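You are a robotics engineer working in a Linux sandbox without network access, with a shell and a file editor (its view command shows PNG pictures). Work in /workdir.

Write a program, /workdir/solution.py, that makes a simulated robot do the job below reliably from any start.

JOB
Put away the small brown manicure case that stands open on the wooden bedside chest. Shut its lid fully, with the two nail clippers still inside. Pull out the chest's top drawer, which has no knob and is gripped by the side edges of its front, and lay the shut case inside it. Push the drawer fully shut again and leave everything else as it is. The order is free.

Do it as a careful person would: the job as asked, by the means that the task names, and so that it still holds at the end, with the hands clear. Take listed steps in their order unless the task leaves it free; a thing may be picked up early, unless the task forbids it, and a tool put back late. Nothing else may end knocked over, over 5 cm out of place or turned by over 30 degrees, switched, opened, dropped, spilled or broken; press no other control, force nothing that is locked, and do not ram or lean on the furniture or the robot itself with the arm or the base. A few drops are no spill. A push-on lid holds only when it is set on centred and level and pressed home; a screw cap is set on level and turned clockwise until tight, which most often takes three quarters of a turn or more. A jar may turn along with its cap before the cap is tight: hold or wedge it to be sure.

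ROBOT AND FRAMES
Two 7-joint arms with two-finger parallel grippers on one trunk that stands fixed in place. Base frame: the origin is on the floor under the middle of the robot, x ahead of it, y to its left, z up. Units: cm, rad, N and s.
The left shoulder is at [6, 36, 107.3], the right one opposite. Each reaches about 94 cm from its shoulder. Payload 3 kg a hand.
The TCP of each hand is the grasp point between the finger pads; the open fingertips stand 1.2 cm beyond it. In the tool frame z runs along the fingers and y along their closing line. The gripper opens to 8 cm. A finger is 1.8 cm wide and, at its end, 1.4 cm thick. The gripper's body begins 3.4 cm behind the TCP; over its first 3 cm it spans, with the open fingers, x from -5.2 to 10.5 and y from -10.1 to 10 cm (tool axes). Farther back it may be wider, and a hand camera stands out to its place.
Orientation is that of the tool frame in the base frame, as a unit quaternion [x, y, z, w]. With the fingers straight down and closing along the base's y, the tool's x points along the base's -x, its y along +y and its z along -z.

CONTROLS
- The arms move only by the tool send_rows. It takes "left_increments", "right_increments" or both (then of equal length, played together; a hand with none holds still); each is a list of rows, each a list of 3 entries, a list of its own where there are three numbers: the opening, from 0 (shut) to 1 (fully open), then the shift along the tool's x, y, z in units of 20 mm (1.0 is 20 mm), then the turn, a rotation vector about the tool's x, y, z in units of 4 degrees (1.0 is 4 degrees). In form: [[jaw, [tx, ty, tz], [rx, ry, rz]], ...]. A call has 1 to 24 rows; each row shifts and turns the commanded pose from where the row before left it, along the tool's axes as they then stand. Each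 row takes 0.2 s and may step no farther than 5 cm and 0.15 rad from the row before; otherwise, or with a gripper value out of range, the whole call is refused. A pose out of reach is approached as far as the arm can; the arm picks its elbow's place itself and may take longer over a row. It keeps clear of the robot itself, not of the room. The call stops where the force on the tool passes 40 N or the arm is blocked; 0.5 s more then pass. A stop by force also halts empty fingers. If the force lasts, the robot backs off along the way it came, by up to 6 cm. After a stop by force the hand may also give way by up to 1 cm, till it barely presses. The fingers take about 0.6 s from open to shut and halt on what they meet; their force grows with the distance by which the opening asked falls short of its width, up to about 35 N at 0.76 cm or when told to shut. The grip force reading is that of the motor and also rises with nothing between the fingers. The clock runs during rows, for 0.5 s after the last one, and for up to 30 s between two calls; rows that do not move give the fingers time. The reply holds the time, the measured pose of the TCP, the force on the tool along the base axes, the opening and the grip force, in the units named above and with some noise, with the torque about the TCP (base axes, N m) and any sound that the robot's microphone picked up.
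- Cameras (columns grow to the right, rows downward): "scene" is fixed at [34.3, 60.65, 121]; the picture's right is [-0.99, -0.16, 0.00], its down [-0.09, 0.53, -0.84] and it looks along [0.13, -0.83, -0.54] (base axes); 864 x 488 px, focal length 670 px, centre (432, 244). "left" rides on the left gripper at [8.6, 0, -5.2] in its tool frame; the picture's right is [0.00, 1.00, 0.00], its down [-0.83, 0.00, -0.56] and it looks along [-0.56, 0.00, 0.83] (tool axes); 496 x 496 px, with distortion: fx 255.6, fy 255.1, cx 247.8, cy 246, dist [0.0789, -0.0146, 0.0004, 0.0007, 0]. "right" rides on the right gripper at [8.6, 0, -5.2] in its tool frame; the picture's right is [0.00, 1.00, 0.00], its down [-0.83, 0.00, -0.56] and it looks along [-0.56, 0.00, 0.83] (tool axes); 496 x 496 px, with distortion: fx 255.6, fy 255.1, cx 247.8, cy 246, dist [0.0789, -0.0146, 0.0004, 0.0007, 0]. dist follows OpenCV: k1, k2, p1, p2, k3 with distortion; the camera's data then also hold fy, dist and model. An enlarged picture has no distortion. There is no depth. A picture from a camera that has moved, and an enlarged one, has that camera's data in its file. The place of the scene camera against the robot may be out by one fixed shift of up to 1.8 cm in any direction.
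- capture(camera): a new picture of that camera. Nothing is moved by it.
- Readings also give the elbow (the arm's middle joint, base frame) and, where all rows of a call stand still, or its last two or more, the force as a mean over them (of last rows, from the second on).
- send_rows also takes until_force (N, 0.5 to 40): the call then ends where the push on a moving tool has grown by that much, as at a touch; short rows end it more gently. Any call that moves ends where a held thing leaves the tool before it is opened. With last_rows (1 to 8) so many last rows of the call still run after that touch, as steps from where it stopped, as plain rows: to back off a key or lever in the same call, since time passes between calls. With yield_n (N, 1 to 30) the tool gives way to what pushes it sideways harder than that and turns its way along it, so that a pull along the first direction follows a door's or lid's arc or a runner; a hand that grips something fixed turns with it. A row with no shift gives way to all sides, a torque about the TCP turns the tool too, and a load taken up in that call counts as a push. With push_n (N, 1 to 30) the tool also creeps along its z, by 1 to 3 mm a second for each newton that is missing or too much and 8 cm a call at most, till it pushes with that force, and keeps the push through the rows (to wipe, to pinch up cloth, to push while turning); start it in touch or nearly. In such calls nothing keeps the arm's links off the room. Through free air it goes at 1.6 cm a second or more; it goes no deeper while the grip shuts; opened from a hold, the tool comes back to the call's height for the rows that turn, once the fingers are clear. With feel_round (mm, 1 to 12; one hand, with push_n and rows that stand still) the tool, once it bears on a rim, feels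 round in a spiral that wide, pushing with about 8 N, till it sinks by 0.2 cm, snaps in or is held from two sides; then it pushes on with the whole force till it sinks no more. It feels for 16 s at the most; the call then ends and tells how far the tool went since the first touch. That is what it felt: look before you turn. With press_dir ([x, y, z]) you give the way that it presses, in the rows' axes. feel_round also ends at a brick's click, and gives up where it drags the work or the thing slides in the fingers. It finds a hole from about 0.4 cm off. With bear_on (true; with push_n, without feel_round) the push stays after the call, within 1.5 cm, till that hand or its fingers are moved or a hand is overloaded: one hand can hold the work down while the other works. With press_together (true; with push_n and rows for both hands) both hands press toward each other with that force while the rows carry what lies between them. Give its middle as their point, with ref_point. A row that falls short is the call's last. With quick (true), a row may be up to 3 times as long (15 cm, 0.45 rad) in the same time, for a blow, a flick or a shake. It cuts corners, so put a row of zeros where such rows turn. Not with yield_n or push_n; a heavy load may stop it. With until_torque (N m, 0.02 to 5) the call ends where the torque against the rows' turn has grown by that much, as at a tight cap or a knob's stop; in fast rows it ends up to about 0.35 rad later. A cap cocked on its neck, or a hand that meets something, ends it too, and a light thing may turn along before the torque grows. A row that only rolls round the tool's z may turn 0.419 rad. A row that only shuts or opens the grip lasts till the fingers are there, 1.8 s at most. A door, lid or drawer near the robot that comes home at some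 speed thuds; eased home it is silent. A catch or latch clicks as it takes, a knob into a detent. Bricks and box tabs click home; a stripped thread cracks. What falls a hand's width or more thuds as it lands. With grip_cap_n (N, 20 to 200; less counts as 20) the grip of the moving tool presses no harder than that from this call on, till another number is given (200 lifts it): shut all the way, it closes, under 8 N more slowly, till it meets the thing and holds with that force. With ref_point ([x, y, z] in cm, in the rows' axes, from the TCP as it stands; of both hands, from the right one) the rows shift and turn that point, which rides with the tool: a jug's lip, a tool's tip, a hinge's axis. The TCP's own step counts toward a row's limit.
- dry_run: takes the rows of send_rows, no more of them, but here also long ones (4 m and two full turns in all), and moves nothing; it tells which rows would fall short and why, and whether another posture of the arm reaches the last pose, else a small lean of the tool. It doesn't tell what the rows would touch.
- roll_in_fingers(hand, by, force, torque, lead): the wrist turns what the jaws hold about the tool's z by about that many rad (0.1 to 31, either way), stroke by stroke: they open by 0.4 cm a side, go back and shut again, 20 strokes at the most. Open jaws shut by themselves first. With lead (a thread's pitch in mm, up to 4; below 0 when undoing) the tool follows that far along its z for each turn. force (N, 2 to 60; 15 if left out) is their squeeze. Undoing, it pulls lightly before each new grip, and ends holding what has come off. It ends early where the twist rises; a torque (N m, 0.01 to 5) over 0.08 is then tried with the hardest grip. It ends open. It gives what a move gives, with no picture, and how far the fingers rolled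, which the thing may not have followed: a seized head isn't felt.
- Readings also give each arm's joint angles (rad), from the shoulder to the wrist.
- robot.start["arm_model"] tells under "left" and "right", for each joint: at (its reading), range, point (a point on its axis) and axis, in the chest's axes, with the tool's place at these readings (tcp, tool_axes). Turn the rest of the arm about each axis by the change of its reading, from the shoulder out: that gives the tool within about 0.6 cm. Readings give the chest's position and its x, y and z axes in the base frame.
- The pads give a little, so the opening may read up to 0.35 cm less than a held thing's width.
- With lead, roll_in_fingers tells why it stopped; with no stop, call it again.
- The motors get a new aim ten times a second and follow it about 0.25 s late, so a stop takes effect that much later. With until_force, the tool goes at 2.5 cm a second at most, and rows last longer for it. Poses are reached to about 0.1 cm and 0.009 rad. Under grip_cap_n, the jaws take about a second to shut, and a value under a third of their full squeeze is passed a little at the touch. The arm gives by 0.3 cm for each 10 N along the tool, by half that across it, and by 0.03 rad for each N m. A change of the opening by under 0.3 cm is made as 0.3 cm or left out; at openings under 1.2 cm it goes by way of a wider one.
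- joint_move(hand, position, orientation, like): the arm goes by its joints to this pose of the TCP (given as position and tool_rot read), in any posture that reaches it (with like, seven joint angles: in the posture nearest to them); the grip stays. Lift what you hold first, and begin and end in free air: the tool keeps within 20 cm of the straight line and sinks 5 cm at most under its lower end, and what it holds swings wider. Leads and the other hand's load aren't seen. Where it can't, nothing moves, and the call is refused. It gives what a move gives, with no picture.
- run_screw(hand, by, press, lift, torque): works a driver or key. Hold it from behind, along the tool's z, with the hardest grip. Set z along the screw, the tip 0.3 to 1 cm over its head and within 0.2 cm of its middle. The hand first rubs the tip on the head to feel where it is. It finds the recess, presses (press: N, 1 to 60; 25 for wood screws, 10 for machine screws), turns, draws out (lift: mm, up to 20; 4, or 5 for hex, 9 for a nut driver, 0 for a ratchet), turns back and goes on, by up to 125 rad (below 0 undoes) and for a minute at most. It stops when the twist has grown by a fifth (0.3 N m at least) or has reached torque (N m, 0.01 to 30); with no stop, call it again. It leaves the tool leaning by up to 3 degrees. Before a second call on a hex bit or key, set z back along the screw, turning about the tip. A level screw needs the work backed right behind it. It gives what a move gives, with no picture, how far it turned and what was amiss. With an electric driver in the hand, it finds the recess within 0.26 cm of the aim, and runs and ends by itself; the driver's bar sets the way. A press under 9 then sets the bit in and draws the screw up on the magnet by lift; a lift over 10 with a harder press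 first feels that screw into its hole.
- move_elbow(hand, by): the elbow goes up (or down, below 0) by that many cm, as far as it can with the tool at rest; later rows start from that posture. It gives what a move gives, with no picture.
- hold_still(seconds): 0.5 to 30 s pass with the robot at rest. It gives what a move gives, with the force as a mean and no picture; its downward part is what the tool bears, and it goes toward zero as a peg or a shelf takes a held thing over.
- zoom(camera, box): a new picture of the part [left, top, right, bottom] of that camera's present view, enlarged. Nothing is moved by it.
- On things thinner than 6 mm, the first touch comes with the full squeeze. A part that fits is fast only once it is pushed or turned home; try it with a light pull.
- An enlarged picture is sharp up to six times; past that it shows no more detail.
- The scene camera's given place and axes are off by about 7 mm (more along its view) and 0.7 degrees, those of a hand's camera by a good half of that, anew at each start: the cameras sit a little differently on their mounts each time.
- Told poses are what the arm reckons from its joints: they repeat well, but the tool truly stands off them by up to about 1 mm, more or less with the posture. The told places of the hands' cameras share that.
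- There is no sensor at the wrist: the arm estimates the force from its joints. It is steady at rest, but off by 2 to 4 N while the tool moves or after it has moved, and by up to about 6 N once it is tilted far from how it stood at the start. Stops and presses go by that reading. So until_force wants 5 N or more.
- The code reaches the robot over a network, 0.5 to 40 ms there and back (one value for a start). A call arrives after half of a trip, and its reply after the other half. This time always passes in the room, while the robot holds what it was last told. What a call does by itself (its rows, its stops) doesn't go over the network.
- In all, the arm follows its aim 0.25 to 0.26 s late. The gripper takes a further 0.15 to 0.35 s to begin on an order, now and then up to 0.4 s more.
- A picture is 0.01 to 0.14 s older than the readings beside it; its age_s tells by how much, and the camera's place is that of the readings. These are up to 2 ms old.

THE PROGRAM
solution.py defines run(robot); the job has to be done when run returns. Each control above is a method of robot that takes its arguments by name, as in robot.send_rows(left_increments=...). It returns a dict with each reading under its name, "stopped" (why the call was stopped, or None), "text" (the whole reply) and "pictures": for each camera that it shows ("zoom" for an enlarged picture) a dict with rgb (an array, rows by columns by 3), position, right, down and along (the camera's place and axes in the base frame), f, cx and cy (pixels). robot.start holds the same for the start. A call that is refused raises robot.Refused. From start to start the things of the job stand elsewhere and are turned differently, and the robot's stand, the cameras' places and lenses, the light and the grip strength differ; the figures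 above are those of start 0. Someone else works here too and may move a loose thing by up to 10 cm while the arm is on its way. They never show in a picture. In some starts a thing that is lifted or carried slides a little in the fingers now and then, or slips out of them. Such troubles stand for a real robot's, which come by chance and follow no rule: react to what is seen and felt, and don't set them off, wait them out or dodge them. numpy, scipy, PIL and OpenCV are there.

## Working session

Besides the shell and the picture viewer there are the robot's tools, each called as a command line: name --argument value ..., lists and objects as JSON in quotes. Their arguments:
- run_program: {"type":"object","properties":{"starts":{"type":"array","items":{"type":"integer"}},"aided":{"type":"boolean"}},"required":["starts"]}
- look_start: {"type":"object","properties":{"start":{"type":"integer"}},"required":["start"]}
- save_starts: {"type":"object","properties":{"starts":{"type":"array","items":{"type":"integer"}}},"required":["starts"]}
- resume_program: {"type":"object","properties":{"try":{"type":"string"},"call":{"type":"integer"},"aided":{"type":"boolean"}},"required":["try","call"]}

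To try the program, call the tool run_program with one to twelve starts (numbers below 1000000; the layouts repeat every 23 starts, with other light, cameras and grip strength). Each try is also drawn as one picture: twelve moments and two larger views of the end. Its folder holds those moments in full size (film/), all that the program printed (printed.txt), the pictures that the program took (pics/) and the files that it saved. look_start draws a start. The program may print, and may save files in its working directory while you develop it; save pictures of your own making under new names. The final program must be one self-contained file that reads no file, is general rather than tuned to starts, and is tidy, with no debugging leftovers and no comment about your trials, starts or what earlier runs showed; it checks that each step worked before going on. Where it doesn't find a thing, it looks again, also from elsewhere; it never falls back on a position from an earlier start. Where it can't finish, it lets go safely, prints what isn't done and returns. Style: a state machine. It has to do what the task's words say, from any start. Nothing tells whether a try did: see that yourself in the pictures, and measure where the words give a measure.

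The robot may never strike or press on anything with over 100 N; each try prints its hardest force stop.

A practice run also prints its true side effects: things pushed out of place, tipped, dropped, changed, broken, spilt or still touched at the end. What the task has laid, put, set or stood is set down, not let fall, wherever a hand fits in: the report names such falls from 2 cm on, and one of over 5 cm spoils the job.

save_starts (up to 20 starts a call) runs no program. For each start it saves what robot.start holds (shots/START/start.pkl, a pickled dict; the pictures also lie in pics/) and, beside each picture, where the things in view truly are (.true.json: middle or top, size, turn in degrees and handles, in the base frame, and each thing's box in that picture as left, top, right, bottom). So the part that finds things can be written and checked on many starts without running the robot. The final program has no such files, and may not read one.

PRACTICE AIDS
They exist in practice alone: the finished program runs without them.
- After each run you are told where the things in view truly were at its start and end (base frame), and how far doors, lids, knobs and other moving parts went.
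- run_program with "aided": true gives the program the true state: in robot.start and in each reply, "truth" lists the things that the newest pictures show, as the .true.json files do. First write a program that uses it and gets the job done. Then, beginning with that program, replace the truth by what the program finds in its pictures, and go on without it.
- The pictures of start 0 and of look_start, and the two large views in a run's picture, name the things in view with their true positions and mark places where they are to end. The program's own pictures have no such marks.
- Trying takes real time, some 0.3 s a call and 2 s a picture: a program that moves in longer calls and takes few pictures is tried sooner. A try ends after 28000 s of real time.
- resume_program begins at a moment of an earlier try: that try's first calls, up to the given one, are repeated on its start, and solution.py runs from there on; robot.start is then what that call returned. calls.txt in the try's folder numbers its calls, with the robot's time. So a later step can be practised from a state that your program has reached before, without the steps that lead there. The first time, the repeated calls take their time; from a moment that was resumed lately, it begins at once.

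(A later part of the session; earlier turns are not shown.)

run_program --starts '[212,213,214,215,216,217,218,219,220,221,222,5003]'

```text
start 212: the program ran to its end; ended at 221 s after 108 calls; force stops 0; side effects: none; picture: runs/017_start212/film.png
truly, at the start (base frame, cm): brown manicure case lid middle [76.0, 19.0, 63.4], turned to 85.1 degrees (shut 0.0, open 180.0); bedside chest top drawer middle [84.2, 27.5, 47.0], slid to 0.0 (shut 0.0, open 33.0); manicure case middle [77.2, 15.6, 59.6], turned 19.0 degrees; brown set pusher elastic middle [75.9, 18.6, 65.2], slid to -0.0 (shut 0.0, open 0.6); brown set ear pick elastic middle [75.9, 18.7, 64.2], slid to -0.0 (shut 0.0, open 0.6); brown set tweezers elastic middle [75.9, 18.8, 63.0], slid to -0.0 (shut 0.0, open 0.6); brown set file elastic middle [75.9, 18.8, 61.7], slid to -0.0 (shut 0.0, open 0.6); brown set small clipper elastic middle [75.4, 16.4, 59.7], slid to 0.24 (shut 0.0, open 0.6); brown set small nail clipper lever middle [75.8, 16.6, 59.8], turned to -0.0 degrees (shut 0.0, open 174.0); small nail clipper middle [75.2, 16.4, 59.5], turned 19.0 degrees; brown set small nail clipper jaw middle [75.7, 16.5, 59.7], turned to -0.0 degrees (shut 0.0, open 2.0); brown set spare elastic middle [75.8, 15.2, 59.4], slid to -0.0 (shut 0.0, open 0.6); brown set large clipper elastic middle [76.3, 13.9, 59.7], slid to 0.24 (shut 0.0, open 0.6); brown set large nail clipper lever middle [76.7, 14.0, 59.8], turned to -0.0 degrees (shut 0.0, open 174.0); large nail clipper middle [76.1, 13.8, 59.5], turned 19.0 degrees; brown set large nail clipper jaw middle [76.6, 14.0, 59.7], turned to -0.0 degrees (shut 0.0, open 2.0)
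truly, at the end (base frame, cm): brown manicure case lid middle [77.2, 30.3, 46.1], turned to 1.0 degrees (shut 0.0, open 180.0); bedside chest top drawer middle [84.2, 27.5, 47.0], slid to -0.0 (shut 0.0, open 33.0); manicure case middle [77.2, 30.2, 44.8], turned 47.0 degrees; drawer lock middle [86.4, 0.4, 52.9], turned to -0.0 degrees (shut 0.0, open 90.0); desk lamp middle [58.1, -74.9, 97.8], turned -37.0 degrees; desk lamp cord middle [70.9, -64.9, 78.4]
truly, parts that move: brown manicure case lid turns from 0 (shut) to 180 (open) degrees: 85.1 at the start, 0 to 85.1 on the way, 1 at the end; bedside chest top drawer slides from 0 (shut) to 330 (open) mm: 0 at the start, 0 to 249.6 on the way, -0 at the end; brown set pusher elastic slides from 0 (shut) to 6 (open) mm: -0 at the start, -0 to -0 on the way, -0 at the end; brown set ear pick elastic slides from 0 (shut) to 6 (open) mm: -0 at the start, -0 to -0 on the way, -0 at the end; brown set tweezers elastic slides from 0 (shut) to 6 (open) mm: -0 at the start, -0 to -0 on the way, -0 at the end; brown set file elastic slides from 0 (shut) to 6 (open) mm: -0 at the start, -0 to -0 on the way, -0 at the end; brown set small clipper elastic slides from 0 (shut) to 6 (open) mm: 2.4 at the start, 2.4 to 2.4 on the way, 2.4 at the end; brown set small nail clipper lever turns from 0 (shut) to 174 (open) degrees: -0 at the start, -0 to -0 on the way, -0 at the end
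The shut case lies in the shut drawer.

start 213: the program ran to its end; ended at 169 s after 83 calls; force stops 0; side effects: none; picture: runs/017_start213/film.png
truly, at the start (base frame, cm): brown manicure case lid middle [68.3, -22.3, 63.4], turned to 85.1 degrees (shut 0.0, open 180.0); bedside chest top drawer middle [78.9, -20.1, 47.0], slid to 0.0 (shut 0.0, open 33.0); manicure case middle [65.2, -24.0, 59.6], turned -61.0 degrees; brown set pusher elastic middle [67.9, -22.3, 65.2], slid to -0.0 (shut 0.0, open 0.6); brown set ear pick elastic middle [68.0, -22.3, 64.2], slid to -0.0 (shut 0.0, open 0.6); brown set tweezers elastic middle [68.1, -22.2, 63.0], slid to -0.0 (shut 0.0, open 0.6); brown set file elastic middle [68.2, -22.2, 61.7], slid to -0.0 (shut 0.0, open 0.6); brown case clasp button middle [62.4, -25.6, 59.9], slid to -0.0 (shut 0.0, open 0.2); brown set small clipper elastic middle [65.7, -22.1, 59.7], slid to 0.24 (shut 0.0, open 0.6); small nail clipper middle [65.6, -22.0, 59.5], turned -61.0 degrees; drawer lock middle [61.4, -40.9, 52.9], turned to -0.0 degrees (shut 0.0, open 90.0); brown set small nail clipper lever middle [65.9, -22.5, 59.8], turned to -0.0 degrees (shut 0.0, open 174.0); brown set small nail clipper jaw middle [65.8, -22.4, 59.7], turned to -0.0 degrees (shut 0.0, open 2.0); brown set spare elastic middle [64.5, -22.8, 59.4], slid to -0.0 (shut 0.0, open 0.6); brown set large clipper elastic middle [63.3, -23.4, 59.7], slid to 0.24 (shut 0.0, open 0.6); brown set large nail clipper lever middle [63.5, -23.8, 59.8], turned to -0.0 degrees (shut 0.0, open 174.0)
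truly, at the end (base frame, cm): bedside chest top drawer middle [78.9, -20.1, 47.0], slid to 0.0 (shut 0.0, open 33.0); drawer lock middle [61.4, -40.9, 52.9], turned to -0.0 degrees (shut 0.0, open 90.0); ear pick middle [92.4, -23.5, 59.2], turned -105.0 degrees
truly, parts that move: brown manicure case lid turns from 0 (shut) to 180 (open) degrees: 85.1 at the start, 0 to 85.1 on the way, 1 at the end; bedside chest top drawer slides from 0 (shut) to 330 (open) mm: 0 at the start, 0 to 251.1 on the way, 0 at the end; brown set pusher elastic slides from 0 (shut) to 6 (open) mm: -0 at the start, -0 to -0 on the way, -0 at the end; brown set ear pick elastic slides from 0 (shut) to 6 (open) mm: -0 at the start, -0 to -0 on the way, -0 at the end; brown set tweezers elastic slides from 0 (shut) to 6 (open) mm: -0 at the start, -0 to -0 on the way, -0 at the end; brown set file elastic slides from 0 (shut) to 6 (open) mm: -0 at the start, -0 to -0 on the way, -0 at the end; brown case clasp button slides from 0 (shut) to 2 (open) mm: -0 at the start, -0 to -0 on the way, -0 at the end; brown set small clipper elastic slides from 0 (shut) to 6 (open) mm: 2.4 at the start, 2.4 to 2.4 on the way, 2.4 at the end
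The shut case lies in the shut drawer.

start 214: the program ran to its end; ended at 152 s after 73 calls; force stops 0; side effects: none; picture: runs/017_start214/film.png
truly, at the start (base frame, cm): brown manicure case lid middle [82.1, -38.1, 63.4], turned to 85.1 degrees (shut 0.0, open 180.0); bedside chest top drawer middle [88.9, -40.1, 47.0], slid to 0.0 (shut 0.0, open 33.0); manicure case middle [80.8, -41.4, 59.6], turned -22.0 degrees; brown set pusher elastic middle [81.8, -38.4, 65.2], slid to -0.0 (shut 0.0, open 0.6); brown set ear pick elastic middle [81.8, -38.3, 64.2], slid to -0.0 (shut 0.0, open 0.6); brown set tweezers elastic middle [81.9, -38.2, 63.0], slid to -0.0 (shut 0.0, open 0.6); brown set file elastic middle [81.9, -38.1, 61.7], slid to -0.0 (shut 0.0, open 0.6); drawer lock middle [71.4, -60.9, 52.9], turned to -0.0 degrees (shut 0.0, open 90.0); brown set small clipper elastic middle [80.0, -39.7, 59.7], slid to 0.24 (shut 0.0, open 0.6); brown set large clipper elastic middle [79.0, -42.2, 59.7], slid to 0.24 (shut 0.0, open 0.6); small nail clipper middle [79.8, -39.6, 59.5], turned -22.0 degrees; large nail clipper middle [78.8, -42.1, 59.5], turned -22.0 degrees
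truly, at the end (base frame, cm): bedside chest top drawer middle [88.9, -40.1, 47.0], slid to 0.0 (shut 0.0, open 33.0); drawer lock middle [71.4, -60.9, 52.9], turned to -0.0 degrees (shut 0.0, open 90.0); ear pick middle [95.7, -43.5, 59.2], turned -105.0 degrees
truly, parts that move: brown manicure case lid turns from 0 (shut) to 180 (open) degrees: 85.1 at the start, 0 to 85.1 on the way, 1 at the end; bedside chest top drawer slides from 0 (shut) to 330 (open) mm: 0 at the start, 0 to 249.5 on the way, 0 at the end; brown set pusher elastic slides from 0 (shut) to 6 (open) mm: -0 at the start, -0 to -0 on the way, -0 at the end; brown set ear pick elastic slides from 0 (shut) to 6 (open) mm: -0 at the start, -0 to -0 on the way, -0 at the end; brown set tweezers elastic slides from 0 (shut) to 6 (open) mm: -0 at the start, -0 to -0 on the way, -0 at the end; brown set file elastic slides from 0 (shut) to 6 (open) mm: -0 at the start, -0 to -0 on the way, -0 at the end; drawer lock turns from 0 (shut) to 90 (open) degrees: -0 at the start, -0 to -0 on the way, -0 at the end; brown set small clipper elastic slides from 0 (shut) to 6 (open) mm: 2.4 at the start, 2.4 to 2.4 on the way, 2.4 at the end
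The shut case lies in the shut drawer.

start 215: the program ran to its end; ended at 156 s after 73 calls; force stops 0; side effects: none; picture: runs/017_start215/film.png
truly, at the start (base frame, cm): brown manicure case lid middle [71.1, 5.8, 63.4], turned to 85.1 degrees (shut 0.0, open 180.0); bedside chest top drawer middle [77.1, 20.4, 47.0], slid to 0.0 (shut 0.0, open 33.0); manicure case middle [68.4, 8.1, 59.6], turned -131.0 degrees; brown case clasp button middle [66.0, 10.2, 59.9], slid to -0.0 (shut 0.0, open 0.2); brown set large clipper elastic middle [68.3, 10.1, 59.7], slid to 0.24 (shut 0.0, open 0.6); brown set large nail clipper lever middle [68.0, 9.8, 59.8], turned to -0.0 degrees (shut 0.0, open 174.0); large nail clipper middle [68.5, 10.3, 59.5], turned -131.0 degrees; brown set large nail clipper jaw middle [68.1, 9.9, 59.7], turned to -0.0 degrees (shut 0.0, open 2.0); brown set spare elastic middle [69.4, 9.2, 59.4], slid to -0.0 (shut 0.0, open 0.6); ear pick middle [84.1, 22.7, 59.2], turned -60.0 degrees; brown set small clipper elastic middle [70.3, 8.3, 59.7], slid to 0.24 (shut 0.0, open 0.6); brown set small nail clipper lever middle [70.1, 8.0, 59.8], turned to -0.0 degrees (shut 0.0, open 174.0); small nail clipper middle [70.4, 8.5, 59.5], turned -131.0 degrees; brown set small nail clipper jaw middle [70.1, 8.1, 59.7], turned to -0.0 degrees (shut 0.0, open 2.0); drawer lock middle [79.4, -6.7, 52.9], turned to -0.0 degrees (shut 0.0, open 90.0)
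truly, at the end (base frame, cm): brown manicure case lid middle [72.8, 20.1, 46.1], turned to 1.0 degrees (shut 0.0, open 180.0); bedside chest top drawer middle [77.1, 20.4, 47.0], slid to 0.0 (shut 0.0, open 33.0); manicure case middle [72.7, 20.1, 44.8], turned -134.0 degrees; drawer lock middle [79.4, -6.7, 52.9], turned to -0.0 degrees (shut 0.0, open 90.0); brown case clasp button middle [70.4, 22.3, 45.1], slid to -0.0 (shut 0.0, open 0.2)
truly, parts that move: brown manicure case lid turns from 0 (shut) to 180 (open) degrees: 85.1 at the start, 0.1 to 85.1 on the way, 1 at the end; bedside chest top drawer slides from 0 (shut) to 330 (open) mm: 0 at the start, 0 to 248 on the way, 0 at the end; brown case clasp button slides from 0 (shut) to 2 (open) mm: -0 at the start, -0 to -0 on the way, -0 at the end; brown set large clipper elastic slides from 0 (shut) to 6 (open) mm: 2.4 at the start, 2.4 to 2.4 on the way, 2.4 at the end; brown set large nail clipper lever turns from 0 (shut) to 174 (open) degrees: -0 at the start, -0 to -0 on the way, -0 at the end; brown set large nail clipper jaw turns from 0 (shut) to 2 (open) degrees: -0 at the start, -0 to -0 on the way, -0 at the end; brown set spare elastic slides from 0 (shut) to 6 (open) mm: -0 at the start, -0 to -0 on the way, -0 at the end; brown set small clipper elastic slides from 0 (shut) to 6 (open) mm: 2.4 at the start, 2.4 to 2.4 on the way, 2.4 at the end
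The shut case lies in the shut drawer.

start 216: the program ran to its end; ended at 154 s after 74 calls; force stops 0; side effects: none; picture: runs/017_start216/film.png
truly, at the start (base frame, cm): brown manicure case lid middle [81.6, -26.0, 63.4], turned to 85.1 degrees (shut 0.0, open 180.0); bedside chest top drawer middle [83.9, -25.1, 47.0], slid to 0.0 (shut 0.0, open 33.0); manicure case middle [78.6, -27.9, 59.6], turned -58.0 degrees; brown set pusher elastic middle [81.2, -26.0, 65.2], slid to -0.0 (shut 0.0, open 0.6); brown case clasp button middle [75.9, -29.6, 59.9], slid to -0.0 (shut 0.0, open 0.2); drawer lock middle [66.3, -45.9, 52.9], turned to -0.0 degrees (shut 0.0, open 90.0); brown set ear pick elastic middle [81.3, -26.0, 64.2], slid to -0.0 (shut 0.0, open 0.6); brown set tweezers elastic middle [81.4, -25.9, 63.0], slid to -0.0 (shut 0.0, open 0.6); brown set large clipper elastic middle [76.7, -27.4, 59.7], slid to 0.24 (shut 0.0, open 0.6); large nail clipper middle [76.6, -27.2, 59.5], turned -58.0 degrees; brown set small clipper elastic middle [79.0, -26.0, 59.7], slid to 0.24 (shut 0.0, open 0.6); brown set spare elastic middle [77.9, -26.6, 59.4], slid to -0.0 (shut 0.0, open 0.6); brown set large nail clipper jaw middle [76.8, -27.6, 59.7], turned to -0.0 degrees (shut 0.0, open 2.0); brown set large nail clipper lever middle [76.9, -27.7, 59.8], turned to -0.0 degrees (shut 0.0, open 174.0); small nail clipper middle [78.9, -25.8, 59.5], turned -58.0 degrees; brown set small nail clipper jaw middle [79.1, -26.3, 59.7], turned to -0.0 degrees (shut 0.0, open 2.0)
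truly, at the end (base frame, cm): bedside chest top drawer middle [83.9, -25.1, 47.0], slid to -0.0 (shut 0.0, open 33.0); drawer lock middle [66.3, -45.9, 52.9], turned to -0.0 degrees (shut 0.0, open 90.0); ear pick middle [95.6, -28.5, 59.2], turned -106.0 degrees
truly, parts that move: brown manicure case lid turns from 0 (shut) to 180 (open) degrees: 85.1 at the start, 0 to 85.1 on the way, 1 at the end; bedside chest top drawer slides from 0 (shut) to 330 (open) mm: 0 at the start, 0 to 245.8 on the way, -0 at the end; brown set pusher elastic slides from 0 (shut) to 6 (open) mm: -0 at the start, -0 to -0 on the way, -0 at the end; brown case clasp button slides from 0 (shut) to 2 (open) mm: -0 at the start, -0 to -0 on the way, -0 at the end; drawer lock turns from 0 (shut) to 90 (open) degrees: -0 at the start, -0 to -0 on the way, -0 at the end; brown set ear pick elastic slides from 0 (shut) to 6 (open) mm: -0 at the start, -0 to -0 on the way, -0 at the end; brown set tweezers elastic slides from 0 (shut) to 6 (open) mm: -0 at the start, -0 to -0 on the way, -0 at the end; brown set large clipper elastic slides from 0 (shut) to 6 (open) mm: 2.4 at the start, 2.4 to 2.4 on the way, 2.4 at the end
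The shut case lies in the shut drawer.

start 217: the program ran to its end; ended at 153 s after 71 calls; force stops 1, the hardest at 40 N; side effects: none; picture: runs/017_start217/film.png
truly, at the start (base frame, cm): brown manicure case lid middle [68.0, -24.5, 63.4], turned to 85.1 degrees (shut 0.0, open 180.0); bedside chest top drawer middle [78.9, -20.1, 47.0], slid to 0.0 (shut 0.0, open 33.0); manicure case middle [67.4, -21.0, 59.6], turned -171.0 degrees; brown set tweezers elastic middle [68.1, -24.3, 63.0], slid to -0.0 (shut 0.0, open 0.6); brown set file elastic middle [68.1, -24.4, 61.7], slid to -0.0 (shut 0.0, open 0.6); drawer lock middle [61.3, -40.9, 52.9], turned to -0.0 degrees (shut 0.0, open 90.0); brown set small clipper elastic middle [69.0, -22.0, 59.7], slid to 0.24 (shut 0.0, open 0.6); small nail clipper middle [69.2, -22.0, 59.5], turned -171.0 degrees; brown set large nail clipper lever middle [68.2, -19.5, 59.8], turned to -0.0 degrees (shut 0.0, open 174.0); brown set large nail clipper jaw middle [68.3, -19.4, 59.7], turned to -0.0 degrees (shut 0.0, open 2.0); brown case clasp button middle [66.8, -17.8, 59.9], slid to -0.0 (shut 0.0, open 0.2); brown set large clipper elastic middle [68.6, -19.4, 59.7], slid to 0.24 (shut 0.0, open 0.6); large nail clipper middle [68.8, -19.4, 59.5], turned -171.0 degrees
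truly, at the end (base frame, cm): bedside chest top drawer middle [78.9, -20.1, 47.0], slid to 0.0 (shut 0.0, open 33.0); ear pick middle [87.8, -23.5, 59.2], turned -106.0 degrees; drawer lock middle [61.3, -40.9, 52.9], turned to -0.0 degrees (shut 0.0, open 90.0)
truly, parts that move: brown manicure case lid turns from 0 (shut) to 180 (open) degrees: 85.1 at the start, 0 to 85.1 on the way, 1 at the end; bedside chest top drawer slides from 0 (shut) to 330 (open) mm: 0 at the start, 0 to 248.1 on the way, 0 at the end; brown set tweezers elastic slides from 0 (shut) to 6 (open) mm: -0 at the start, -0 to -0 on the way, -0 at the end; brown set file elastic slides from 0 (shut) to 6 (open) mm: -0 at the start, -0 to -0 on the way, -0 at the end; drawer lock turns from 0 (shut) to 90 (open) degrees: -0 at the start, -0 to -0 on the way, -0 at the end; brown set small clipper elastic slides from 0 (shut) to 6 (open) mm: 2.4 at the start, 2.4 to 2.4 on the way, 2.4 at the end; brown set large nail clipper lever turns from 0 (shut) to 174 (open) degrees: -0 at the start, -0 to -0 on the way, -0 at the end; brown set large nail clipper jaw turns from 0 (shut) to 2 (open) degrees: -0 at the start, -0 to -0 on the way, -0 at the end
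The shut case lies in the shut drawer.

start 218: the program ran to its end; ended at 153 s after 72 calls; force stops 0; side effects: none; picture: runs/017_start218/film.png
truly, at the start (base frame, cm): brown manicure case lid middle [69.7, -22.6, 63.4], turned to 85.1 degrees (shut 0.0, open 180.0); bedside chest top drawer middle [78.9, -25.1, 47.0], slid to 0.0 (shut 0.0, open 33.0); manicure case middle [70.6, -26.1, 59.6], turned 15.0 degrees; brown set ear pick elastic middle [69.6, -23.0, 64.2], slid to -0.0 (shut 0.0, open 0.6); brown set tweezers elastic middle [69.5, -22.8, 63.0], slid to -0.0 (shut 0.0, open 0.6); brown set file elastic middle [69.5, -22.8, 61.7], slid to -0.0 (shut 0.0, open 0.6); drawer lock middle [61.4, -45.9, 52.9], turned to -0.0 degrees (shut 0.0, open 90.0); brown set small nail clipper lever middle [69.3, -25.0, 59.8], turned to -0.0 degrees (shut 0.0, open 174.0); brown set small clipper elastic middle [68.9, -25.2, 59.7], slid to 0.24 (shut 0.0, open 0.6); brown set small nail clipper jaw middle [69.2, -25.1, 59.7], turned to -0.0 degrees (shut 0.0, open 2.0); small nail clipper middle [68.7, -25.2, 59.5], turned 15.0 degrees; brown set spare elastic middle [69.2, -26.4, 59.4], slid to -0.0 (shut 0.0, open 0.6); brown set large clipper elastic middle [69.6, -27.8, 59.7], slid to 0.24 (shut 0.0, open 0.6); large nail clipper middle [69.4, -27.8, 59.5], turned 15.0 degrees; brown set large nail clipper lever middle [70.0, -27.7, 59.8], turned to -0.0 degrees (shut 0.0, open 174.0); brown set large nail clipper jaw middle [69.9, -27.7, 59.7], turned to -0.0 degrees (shut 0.0, open 2.0)
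truly, at the end (base frame, cm): bedside chest top drawer middle [78.9, -25.1, 47.0], slid to 0.0 (shut 0.0, open 33.0); drawer lock middle [61.4, -45.9, 52.9], turned to -0.0 degrees (shut 0.0, open 90.0); ear pick middle [86.9, -28.5, 59.2], turned -105.0 degrees
truly, parts that move: brown manicure case lid turns from 0 (shut) to 180 (open) degrees: 85.1 at the start, 0 to 85.1 on the way, 1 at the end; bedside chest top drawer slides from 0 (shut) to 330 (open) mm: 0 at the start, 0 to 247.2 on the way, 0 at the end; brown set ear pick elastic slides from 0 (shut) to 6 (open) mm: -0 at the start, -0 to -0 on the way, -0 at the end; brown set tweezers elastic slides from 0 (shut) to 6 (open) mm: -0 at the start, -0 to -0 on the way, -0 at the end; brown set file elastic slides from 0 (shut) to 6 (open) mm: -0 at the start, -0 to -0 on the way, -0 at the end; drawer lock turns from 0 (shut) to 90 (open) degrees: -0 at the start, -0 to -0 on the way, -0 at the end; brown set small nail clipper lever turns from 0 (shut) to 174 (open) degrees: -0 at the start, -0 to -0 on the way, -0 at the end; brown set small clipper elastic slides from 0 (shut) to 6 (open) mm: 2.4 at the start, 2.4 to 2.4 on the way, 2.4 at the end
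The shut case lies in the shut drawer.

start 219: the program ran to its end; ended at 191 s after 90 calls; force stops 0; side effects: none; picture: runs/017_start219/film.png
truly, at the start (base frame, cm): brown manicure case lid middle [73.3, 6.2, 63.4], turned to 85.1 degrees (shut 0.0, open 180.0); bedside chest top drawer middle [77.1, 20.4, 47.0], slid to 0.0 (shut 0.0, open 33.0); manicure case middle [70.9, 8.8, 59.6], turned -137.0 degrees; brown set pusher elastic middle [73.2, 6.6, 65.2], slid to -0.0 (shut 0.0, open 0.6); brown set ear pick elastic middle [73.3, 6.5, 64.2], slid to -0.0 (shut 0.0, open 0.6); brown set tweezers elastic middle [73.3, 6.4, 63.0], slid to -0.0 (shut 0.0, open 0.6); brown set file elastic middle [73.4, 6.4, 61.7], slid to -0.0 (shut 0.0, open 0.6); brown case clasp button middle [68.7, 11.2, 59.9], slid to -0.0 (shut 0.0, open 0.2); brown set large nail clipper lever middle [70.7, 10.5, 59.8], turned to -0.0 degrees (shut 0.0, open 174.0); brown set large clipper elastic middle [71.0, 10.8, 59.7], slid to 0.24 (shut 0.0, open 0.6); brown set large nail clipper jaw middle [70.8, 10.6, 59.7], turned to -0.0 degrees (shut 0.0, open 2.0); brown set small nail clipper lever middle [72.5, 8.5, 59.8], turned to -0.0 degrees (shut 0.0, open 174.0); large nail clipper middle [71.2, 10.9, 59.5], turned -137.0 degrees; brown set small nail clipper jaw middle [72.6, 8.6, 59.7], turned to -0.0 degrees (shut 0.0, open 2.0); brown set small clipper elastic middle [72.9, 8.8, 59.7], slid to 0.24 (shut 0.0, open 0.6); small nail clipper middle [73.0, 8.9, 59.5], turned -137.0 degrees
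truly, at the end (base frame, cm): brown manicure case lid middle [72.5, 20.2, 46.1], turned to 1.0 degrees (shut 0.0, open 180.0); bedside chest top drawer middle [77.1, 20.4, 47.0], slid to 0.0 (shut 0.0, open 33.0); manicure case middle [72.5, 20.2, 44.8], turned -135.0 degrees; drawer lock middle [79.4, -6.7, 52.9], turned to -0.0 degrees (shut 0.0, open 90.0); brown case clasp button middle [70.2, 22.5, 45.1], slid to -0.0 (shut 0.0, open 0.2); desk lamp middle [51.0, -82.0, 97.8], turned -37.0 degrees
truly, parts that move: brown manicure case lid turns from 0 (shut) to 180 (open) degrees: 85.1 at the start, 0 to 85.1 on the way, 1 at the end; bedside chest top drawer slides from 0 (shut) to 330 (open) mm: 0 at the start, 0 to 248.1 on the way, 0 at the end; brown set pusher elastic slides from 0 (shut) to 6 (open) mm: -0 at the start, -0 to -0 on the way, -0 at the end; brown set ear pick elastic slides from 0 (shut) to 6 (open) mm: -0 at the start, -0 to -0 on the way, -0 at the end; brown set tweezers elastic slides from 0 (shut) to 6 (open) mm: -0 at the start, -0 to -0 on the way, -0 at the end; brown set file elastic slides from 0 (shut) to 6 (open) mm: -0 at the start, -0 to -0 on the way, -0 at the end; brown case clasp button slides from 0 (shut) to 2 (open) mm: -0 at the start, -0 to -0 on the way, -0 at the end; brown set large nail clipper lever turns from 0 (shut) to 174 (open) degrees: -0 at the start, -0 to -0 on the way, -0 at the end
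lay_case: the left arm stopped: stopped in row 5 (left hand): the held thing left the tool; the commanded pose is now the measured one
The shut case lies in the shut drawer.

start 220: the program ran to its end; ended at 150 s after 71 calls; force stops 0; side effects: none; picture: runs/017_start220/film.png
truly, at the start (base frame, cm): brown manicure case lid middle [76.1, -45.4, 63.4], turned to 85.1 degrees (shut 0.0, open 180.0); bedside chest top drawer middle [88.9, -40.1, 47.0], slid to 0.0 (shut 0.0, open 33.0); manicure case middle [76.7, -41.9, 59.6], turned 170.0 degrees; drawer lock middle [71.4, -60.9, 52.9], turned to -0.0 degrees (shut 0.0, open 90.0); brown set large nail clipper lever middle [78.0, -40.7, 59.8], turned to -0.0 degrees (shut 0.0, open 174.0); brown set large nail clipper jaw middle [78.1, -40.7, 59.7], turned to -0.0 degrees (shut 0.0, open 2.0)
truly, at the end (base frame, cm): bedside chest top drawer middle [88.9, -40.1, 47.0], slid to -0.0 (shut 0.0, open 33.0); drawer lock middle [71.4, -60.9, 52.9], turned to -0.0 degrees (shut 0.0, open 90.0); ear pick middle [103.4, -43.5, 59.2], turned -105.0 degrees
truly, parts that move: brown manicure case lid turns from 0 (shut) to 180 (open) degrees: 85.1 at the start, 0 to 85.1 on the way, 1 at the end; bedside chest top drawer slides from 0 (shut) to 330 (open) mm: 0 at the start, 0 to 248.1 on the way, -0 at the end; drawer lock turns from 0 (shut) to 90 (open) degrees: -0 at the start, -0 to -0 on the way, -0 at the end; brown set large nail clipper lever turns from 0 (shut) to 174 (open) degrees: -0 at the start, -0 to -0 on the way, -0 at the end; brown set large nail clipper jaw turns from 0 (shut) to 2 (open) degrees: -0 at the start, -0 to -0 on the way, -0 at the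 end; brown set large clipper elastic slides from 0 (shut) to 6 (open) mm: 2.4 at the start, 2.4 to 2.4 on the way, 2.4 at the end; brown set ear pick elastic slides from 0 (shut) to 6 (open) mm: -0 at the start, -0 to -0 on the way, -0 at the end; brown set tweezers elastic slides from 0 (shut) to 6 (open) mm: -0 at the start, -0 to -0 on the way, -0 at the end
The shut case lies in the shut drawer.

start 221: the program ran to its end; ended at 150 s after 71 calls; force stops 0; side effects: none; picture: runs/017_start221/film.png
truly, at the start (base frame, cm): brown manicure case lid middle [73.4, -24.6, 63.4], turned to 85.1 degrees (shut 0.0, open 180.0); bedside chest top drawer middle [78.9, -20.1, 47.0], slid to 0.0 (shut 0.0, open 33.0); manicure case middle [71.7, -21.5, 59.6], turned -152.0 degrees; brown set pusher elastic middle [73.4, -24.2, 65.2], slid to -0.0 (shut 0.0, open 0.6); brown set ear pick elastic middle [73.4, -24.3, 64.2], slid to -0.0 (shut 0.0, open 0.6); brown set tweezers elastic middle [73.5, -24.4, 63.0], slid to -0.0 (shut 0.0, open 0.6); brown set file elastic middle [73.5, -24.5, 61.7], slid to -0.0 (shut 0.0, open 0.6); drawer lock middle [61.4, -40.9, 52.9], turned to -0.0 degrees (shut 0.0, open 90.0); brown case clasp button middle [70.2, -18.7, 59.9], slid to -0.0 (shut 0.0, open 0.2); brown set small nail clipper lever middle [73.2, -22.2, 59.8], turned to -0.0 degrees (shut 0.0, open 174.0); brown set large nail clipper lever middle [72.0, -19.8, 59.8], turned to -0.0 degrees (shut 0.0, open 174.0); brown set small nail clipper jaw middle [73.3, -22.2, 59.7], turned to -0.0 degrees (shut 0.0, open 2.0); brown set large nail clipper jaw middle [72.1, -19.7, 59.7], turned to -0.0 degrees (shut 0.0, open 2.0); brown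 set small clipper elastic middle [73.6, -22.0, 59.7], slid to 0.24 (shut 0.0, open 0.6); brown set large clipper elastic middle [72.4, -19.6, 59.7], slid to 0.24 (shut 0.0, open 0.6); brown set spare elastic middle [73.0, -20.8, 59.4], slid to -0.0 (shut 0.0, open 0.6)
truly, at the end (base frame, cm): bedside chest top drawer middle [78.9, -20.1, 47.0], slid to 0.0 (shut 0.0, open 33.0); ear pick middle [85.1, -23.5, 59.2], turned -105.0 degrees
truly, parts that move: brown manicure case lid turns from 0 (shut) to 180 (open) degrees: 85.1 at the start, 0 to 85.1 on the way, 1 at the end; bedside chest top drawer slides from 0 (shut) to 330 (open) mm: 0 at the start, 0 to 245 on the way, 0 at the end; brown set pusher elastic slides from 0 (shut) to 6 (open) mm: -0 at the start, -0 to -0 on the way, -0 at the end; brown set ear pick elastic slides from 0 (shut) to 6 (open) mm: -0 at the start, -0 to -0 on the way, -0 at the end; brown set tweezers elastic slides from 0 (shut) to 6 (open) mm: -0 at the start, -0 to -0 on the way, -0 at the end; brown set file elastic slides from 0 (shut) to 6 (open) mm: -0 at the start, -0 to -0 on the way, -0 at the end; drawer lock turns from 0 (shut) to 90 (open) degrees: -0 at the start, -0 to -0 on the way, -0 at the end; brown case clasp button slides from 0 (shut) to 2 (open) mm: -0 at the start, -0 to -0 on the way, -0 at the end
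The shut case lies in the shut drawer.

start 222: the program ran to its end; ended at 152 s after 73 calls; force stops 0; side effects: none; picture: runs/017_start222/film.png
truly, at the start (base frame, cm): brown manicure case lid middle [71.7, 13.8, 63.4], turned to 85.0 degrees (shut 0.0, open 180.0); bedside chest top drawer middle [84.2, 27.5, 47.0], slid to 0.0 (shut 0.0, open 33.0); manicure case middle [75.0, 15.1, 59.6], turned 111.0 degrees; brown set large nail clipper lever middle [76.7, 14.6, 59.8], turned to -0.0 degrees (shut 0.0, open 174.0); brown set large nail clipper jaw middle [76.7, 14.5, 59.7], turned to -0.0 degrees (shut 0.0, open 2.0); brown set large clipper elastic middle [76.8, 14.2, 59.7], slid to 0.24 (shut 0.0, open 0.6); large nail clipper middle [76.9, 14.0, 59.5], turned 111.0 degrees
truly, at the end (base frame, cm): brown manicure case lid middle [77.3, 29.8, 46.1], turned to 1.0 degrees (shut 0.0, open 180.0); bedside chest top drawer middle [84.2, 27.5, 47.0], slid to 0.0 (shut 0.0, open 33.0); manicure case middle [77.3, 29.8, 44.8], turned -136.0 degrees; drawer lock middle [86.4, 0.3, 52.9], turned to -0.0 degrees (shut 0.0, open 90.0); desk lamp middle [58.0, -74.9, 97.8], turned -37.0 degrees; desk lamp cord middle [70.8, -64.9, 78.4]; brown case clasp button middle [75.1, 32.1, 45.1], slid to -0.0 (shut 0.0, open 0.2); ear pick middle [96.1, 34.6, 59.2], turned -60.0 degrees
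truly, parts that move: brown manicure case lid turns from 0 (shut) to 180 (open) degrees: 85 at the start, 0 to 85 on the way, 1 at the end; bedside chest top drawer slides from 0 (shut) to 330 (open) mm: 0 at the start, 0 to 247 on the way, 0 at the end; brown set large nail clipper lever turns from 0 (shut) to 174 (open) degrees: -0 at the start, -0 to -0 on the way, -0 at the end; brown set large nail clipper jaw turns from 0 (shut) to 2 (open) degrees: -0 at the start, -0 to -0 on the way, -0 at the end; brown set large clipper elastic slides from 0 (shut) to 6 (open) mm: 2.4 at the start, 2.4 to 2.4 on the way, 2.4 at the end; drawer lock turns from 0 (shut) to 90 (open) degrees: -0 at the start, -0 to -0 on the way, -0 at the end; brown set ear pick elastic slides from 0 (shut) to 6 (open) mm: -0 at the start, -0 to -0 on the way, -0 at the end; brown set tweezers elastic slides from 0 (shut) to 6 (open) mm: -0 at the start, -0 to -0 on the way, -0 at the end
The shut case lies in the shut drawer.

start 5003: the program ran to its end; ended at 155 s after 73 calls; force stops 0; side effects: none; picture: runs/017_start5003/film.png
truly, at the start (base frame, cm): brown manicure case lid middle [73.3, 6.1, 63.4], turned to 85.1 degrees (shut 0.0, open 180.0); bedside chest top drawer middle [77.1, 20.4, 47.0], slid to 0.0 (shut 0.0, open 33.0); manicure case middle [70.9, 8.8, 59.6], turned -138.0 degrees; brown set pusher elastic middle [73.2, 6.6, 65.2], slid to -0.0 (shut 0.0, open 0.6); brown set ear pick elastic middle [73.3, 6.5, 64.2], slid to -0.0 (shut 0.0, open 0.6); brown set tweezers elastic middle [73.3, 6.4, 63.0], slid to -0.0 (shut 0.0, open 0.6); brown set file elastic middle [73.4, 6.3, 61.7], slid to -0.0 (shut 0.0, open 0.6); brown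 case clasp button middle [68.7, 11.1, 59.9], slid to -0.0 (shut 0.0, open 0.2); brown set small nail clipper lever middle [72.5, 8.5, 59.8], turned to -0.0 degrees (shut 0.0, open 174.0); brown set small nail clipper jaw middle [72.6, 8.5, 59.7], turned to -0.0 degrees (shut 0.0, open 2.0); brown set large nail clipper lever middle [70.7, 10.5, 59.8], turned to -0.0 degrees (shut 0.0, open 174.0); brown set small clipper elastic middle [72.9, 8.8, 59.7], slid to 0.24 (shut 0.0, open 0.6); brown set large nail clipper jaw middle [70.8, 10.6, 59.7], turned to -0.0 degrees (shut 0.0, open 2.0); small nail clipper middle [73.0, 8.9, 59.5], turned -138.0 degrees; brown set spare elastic middle [72.0, 9.7, 59.4], slid to -0.0 (shut 0.0, open 0.6); brown set large clipper elastic middle [71.0, 10.8, 59.7], slid to 0.24 (shut 0.0, open 0.6)
truly, at the end (base frame, cm): brown manicure case lid middle [72.6, 20.1, 46.1], turned to 1.0 degrees (shut 0.0, open 180.0); bedside chest top drawer middle [77.1, 20.4, 47.0], slid to 0.0 (shut 0.0, open 33.0); manicure case middle [72.6, 20.1, 44.8], turned -134.0 degrees; drawer lock middle [79.4, -6.7, 52.9], turned to -0.0 degrees (shut 0.0, open 90.0); brown case clasp button middle [70.3, 22.4, 45.1], slid to -0.0 (shut 0.0, open 0.2); desk lamp middle [51.0, -82.0, 97.8], turned -37.0 degrees
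truly, parts that move: brown manicure case lid turns from 0 (shut) to 180 (open) degrees: 85.1 at the start, 0 to 85.1 on the way, 1 at the end; bedside chest top drawer slides from 0 (shut) to 330 (open) mm: 0 at the start, 0 to 244.8 on the way, 0 at the end; brown set pusher elastic slides from 0 (shut) to 6 (open) mm: -0 at the start, -0 to -0 on the way, -0 at the end; brown set ear pick elastic slides from 0 (shut) to 6 (open) mm: -0 at the start, -0 to -0 on the way, -0 at the end; brown set tweezers elastic slides from 0 (shut) to 6 (open) mm: -0 at the start, -0 to -0 on the way, -0 at the end; brown set file elastic slides from 0 (shut) to 6 (open) mm: -0 at the start, -0 to -0 on the way, -0 at the end; brown case clasp button slides from 0 (shut) to 2 (open) mm: -0 at the start, -0 to -0 on the way, -0 at the end; brown set small nail clipper lever turns from 0 (shut) to 174 (open) degrees: -0 at the start, -0 to -0 on the way, -0 at the end
The shut case lies in the shut drawer.
```

```bash
cd /workdir/dev; cat main.py dbg.py > ../solution.py; head -c 1500 ../runs/017_start217/calls.txt | tail -5; ls ../runs/017_start217 ../runs/017_start212/pics | head -50
```

```text
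67 143.0 s send_rows
68 146.8 s send_rows
69 149.3 s send_rows
70 150.5 s send_rows
71 152.6 s send_rows
../runs/017_start212/pics:
000_left.json
000_left.png
000_right.json
000_right.png
000_scene.json
000_scene.png
004_left.json
004_left.png
007_left.json
007_left.png
009_left.json
009_left.png
012_left.json
012_left.png
014_left.json
014_left.png
023_left.json
023_left.png
026_left.json
026_left.png
031_left.json
031_left.png
057_left.json
057_left.png
059_left.json
059_left.png
064_left.json
064_left.png
078_left.json
078_left.png
081_left.json
081_left.png
083_left.json
083_left.png
086_left.json
086_left.png
090_right.json
090_right.png
092_right.json
092_right.png
097_left.json
097_left.png
099_left.json
099_left.png
102_left.json
102_left.png
104_left.json
104_left.png
107_left.json
```

run_program --starts '[212,217,219]' --aided true

```text
start 212: the program ran to its end; ended at 203 s after 100 calls; force stops 0; side effects: none; picture: runs/018_start212/film.png
truly, at the start (base frame, cm): brown manicure case lid middle [76.0, 19.0, 63.4], turned to 85.1 degrees (shut 0.0, open 180.0); bedside chest top drawer middle [84.2, 27.5, 47.0], slid to 0.0 (shut 0.0, open 33.0); manicure case middle [77.2, 15.6, 59.6], turned 19.0 degrees; brown set pusher elastic middle [75.9, 18.6, 65.2], slid to -0.0 (shut 0.0, open 0.6); brown set ear pick elastic middle [75.9, 18.7, 64.2], slid to -0.0 (shut 0.0, open 0.6); brown set tweezers elastic middle [75.9, 18.8, 63.0], slid to -0.0 (shut 0.0, open 0.6); brown set file elastic middle [75.9, 18.8, 61.7], slid to -0.0 (shut 0.0, open 0.6); brown set small clipper elastic middle [75.4, 16.4, 59.7], slid to 0.24 (shut 0.0, open 0.6); brown set small nail clipper lever middle [75.8, 16.6, 59.8], turned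 to -0.0 degrees (shut 0.0, open 174.0); small nail clipper middle [75.2, 16.4, 59.5], turned 19.0 degrees; brown set small nail clipper jaw middle [75.7, 16.5, 59.7], turned to -0.0 degrees (shut 0.0, open 2.0); brown set spare elastic middle [75.8, 15.2, 59.4], slid to -0.0 (shut 0.0, open 0.6); brown set large clipper elastic middle [76.3, 13.9, 59.7], slid to 0.24 (shut 0.0, open 0.6); brown set large nail clipper lever middle [76.7, 14.0, 59.8], turned to -0.0 degrees (shut 0.0, open 174.0); large nail clipper middle [76.1, 13.8, 59.5], turned 19.0 degrees; brown set large nail clipper jaw middle [76.6, 14.0, 59.7], turned to -0.0 degrees (shut 0.0, open 2.0)
truly, at the end (base frame, cm): brown manicure case lid middle [77.2, 30.0, 46.1], turned to 1.0 degrees (shut 0.0, open 180.0); bedside chest top drawer middle [84.2, 27.5, 47.0], slid to -0.0 (shut 0.0, open 33.0); manicure case middle [77.2, 30.0, 44.8], turned 46.0 degrees; drawer lock middle [86.4, 0.4, 52.9], turned to -0.0 degrees (shut 0.0, open 90.0); desk lamp middle [58.1, -74.9, 97.8], turned -37.0 degrees; desk lamp cord middle [70.9, -64.9, 78.4]
truly, parts that move: brown manicure case lid turns from 0 (shut) to 180 (open) degrees: 85.1 at the start, 0 to 85.1 on the way, 1 at the end; bedside chest top drawer slides from 0 (shut) to 330 (open) mm: 0 at the start, 0 to 249.4 on the way, -0 at the end; brown set pusher elastic slides from 0 (shut) to 6 (open) mm: -0 at the start, -0 to -0 on the way, -0 at the end; brown set ear pick elastic slides from 0 (shut) to 6 (open) mm: -0 at the start, -0 to -0 on the way, -0 at the end; brown set tweezers elastic slides from 0 (shut) to 6 (open) mm: -0 at the start, -0 to -0 on the way, -0 at the end; brown set file elastic slides from 0 (shut) to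 6 (open) mm: -0 at the start, -0 to -0 on the way, -0 at the end; brown set small clipper elastic slides from 0 (shut) to 6 (open) mm: 2.4 at the start, 2.4 to 2.4 on the way, 2.4 at the end; brown set small nail clipper lever turns from 0 (shut) to 174 (open) degrees: -0 at the start, -0 to -0 on the way, -0 at the end
The shut case lies in the shut drawer.

start 217: the program ran to its end; ended at 155 s after 73 calls; force stops 0; side effects: none; picture: runs/018_start217/film.png
truly, at the start (base frame, cm): brown manicure case lid middle [68.0, -24.5, 63.4], turned to 85.1 degrees (shut 0.0, open 180.0); bedside chest top drawer middle [78.9, -20.1, 47.0], slid to 0.0 (shut 0.0, open 33.0); manicure case middle [67.4, -21.0, 59.6], turned -171.0 degrees; brown set tweezers elastic middle [68.1, -24.3, 63.0], slid to -0.0 (shut 0.0, open 0.6); brown set file elastic middle [68.1, -24.4, 61.7], slid to -0.0 (shut 0.0, open 0.6); drawer lock middle [61.3, -40.9, 52.9], turned to -0.0 degrees (shut 0.0, open 90.0); brown set small clipper elastic middle [69.0, -22.0, 59.7], slid to 0.24 (shut 0.0, open 0.6); small nail clipper middle [69.2, -22.0, 59.5], turned -171.0 degrees; brown set large nail clipper lever middle [68.2, -19.5, 59.8], turned to -0.0 degrees (shut 0.0, open 174.0); brown set large nail clipper jaw middle [68.3, -19.4, 59.7], turned to -0.0 degrees (shut 0.0, open 2.0); brown case clasp button middle [66.8, -17.8, 59.9], slid to -0.0 (shut 0.0, open 0.2); brown set large clipper elastic middle [68.6, -19.4, 59.7], slid to 0.24 (shut 0.0, open 0.6); large nail clipper middle [68.8, -19.4, 59.5], turned -171.0 degrees
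truly, at the end (base frame, cm): bedside chest top drawer middle [78.9, -20.1, 47.0], slid to 0.0 (shut 0.0, open 33.0); drawer lock middle [61.3, -40.9, 52.9], turned to -0.0 degrees (shut 0.0, open 90.0)
truly, parts that move: brown manicure case lid turns from 0 (shut) to 180 (open) degrees: 85.1 at the start, 0.1 to 85.1 on the way, 1 at the end; bedside chest top drawer slides from 0 (shut) to 330 (open) mm: 0 at the start, 0 to 249 on the way, 0 at the end; brown set tweezers elastic slides from 0 (shut) to 6 (open) mm: -0 at the start, -0 to -0 on the way, -0 at the end; brown set file elastic slides from 0 (shut) to 6 (open) mm: -0 at the start, -0 to -0 on the way, -0 at the end; drawer lock turns from 0 (shut) to 90 (open) degrees: -0 at the start, -0 to -0 on the way, -0 at the end; brown set small clipper elastic slides from 0 (shut) to 6 (open) mm: 2.4 at the start, 2.4 to 2.4 on the way, 2.4 at the end; brown set large nail clipper lever turns from 0 (shut) to 174 (open) degrees: -0 at the start, -0 to -0 on the way, -0 at the end; brown set large nail clipper jaw turns from 0 (shut) to 2 (open) degrees: -0 at the start, -0 to -0 on the way, -0 at the end
The shut case lies in the shut drawer.

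start 219: the program ran to its end; ended at 162 s after 74 calls; force stops 0; side effects: none; picture: runs/018_start219/film.png
truly, at the start (base frame, cm): brown manicure case lid middle [73.3, 6.2, 63.4], turned to 85.1 degrees (shut 0.0, open 180.0); bedside chest top drawer middle [77.1, 20.4, 47.0], slid to 0.0 (shut 0.0, open 33.0); manicure case middle [70.9, 8.8, 59.6], turned -137.0 degrees; brown set pusher elastic middle [73.2, 6.6, 65.2], slid to -0.0 (shut 0.0, open 0.6); brown set ear pick elastic middle [73.3, 6.5, 64.2], slid to -0.0 (shut 0.0, open 0.6); brown set tweezers elastic middle [73.3, 6.4, 63.0], slid to -0.0 (shut 0.0, open 0.6); brown set file elastic middle [73.4, 6.4, 61.7], slid to -0.0 (shut 0.0, open 0.6); brown case clasp button middle [68.7, 11.2, 59.9], slid to -0.0 (shut 0.0, open 0.2); brown set large nail clipper lever middle [70.7, 10.5, 59.8], turned to -0.0 degrees (shut 0.0, open 174.0); brown set large clipper elastic middle [71.0, 10.8, 59.7], slid to 0.24 (shut 0.0, open 0.6); brown set large nail clipper jaw middle [70.8, 10.6, 59.7], turned to -0.0 degrees (shut 0.0, open 2.0); brown set small nail clipper lever middle [72.5, 8.5, 59.8], turned to -0.0 degrees (shut 0.0, open 174.0); large nail clipper middle [71.2, 10.9, 59.5], turned -137.0 degrees; brown set small nail clipper jaw middle [72.6, 8.6, 59.7], turned to -0.0 degrees (shut 0.0, open 2.0); brown set small clipper elastic middle [72.9, 8.8, 59.7], slid to 0.24 (shut 0.0, open 0.6); small nail clipper middle [73.0, 8.9, 59.5], turned -137.0 degrees
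truly, at the end (base frame, cm): brown manicure case lid middle [72.3, 20.2, 46.1], turned to 1.0 degrees (shut 0.0, open 180.0); bedside chest top drawer middle [77.1, 20.4, 47.0], slid to 0.0 (shut 0.0, open 33.0); manicure case middle [72.3, 20.2, 44.8], turned -135.0 degrees; drawer lock middle [79.4, -6.7, 52.9], turned to -0.0 degrees (shut 0.0, open 90.0); brown case clasp button middle [70.0, 22.5, 45.1], slid to -0.0 (shut 0.0, open 0.2); desk lamp middle [51.0, -82.0, 97.8], turned -37.0 degrees
truly, parts that move: brown manicure case lid turns from 0 (shut) to 180 (open) degrees: 85.1 at the start, 0.1 to 85.1 on the way, 1 at the end; bedside chest top drawer slides from 0 (shut) to 330 (open) mm: 0 at the start, 0 to 250.1 on the way, 0 at the end; brown set pusher elastic slides from 0 (shut) to 6 (open) mm: -0 at the start, -0 to -0 on the way, -0 at the end; brown set ear pick elastic slides from 0 (shut) to 6 (open) mm: -0 at the start, -0 to -0 on the way, -0 at the end; brown set tweezers elastic slides from 0 (shut) to 6 (open) mm: -0 at the start, -0 to -0 on the way, -0 at the end; brown set file elastic slides from 0 (shut) to 6 (open) mm: -0 at the start, -0 to -0 on the way, -0 at the end; brown case clasp button slides from 0 (shut) to 2 (open) mm: -0 at the start, -0 to -0 on the way, -0 at the end; brown set large nail clipper lever turns from 0 (shut) to 174 (open) degrees: -0 at the start, -0 to -0 on the way, -0 at the end
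The shut case lies in the shut drawer.
```

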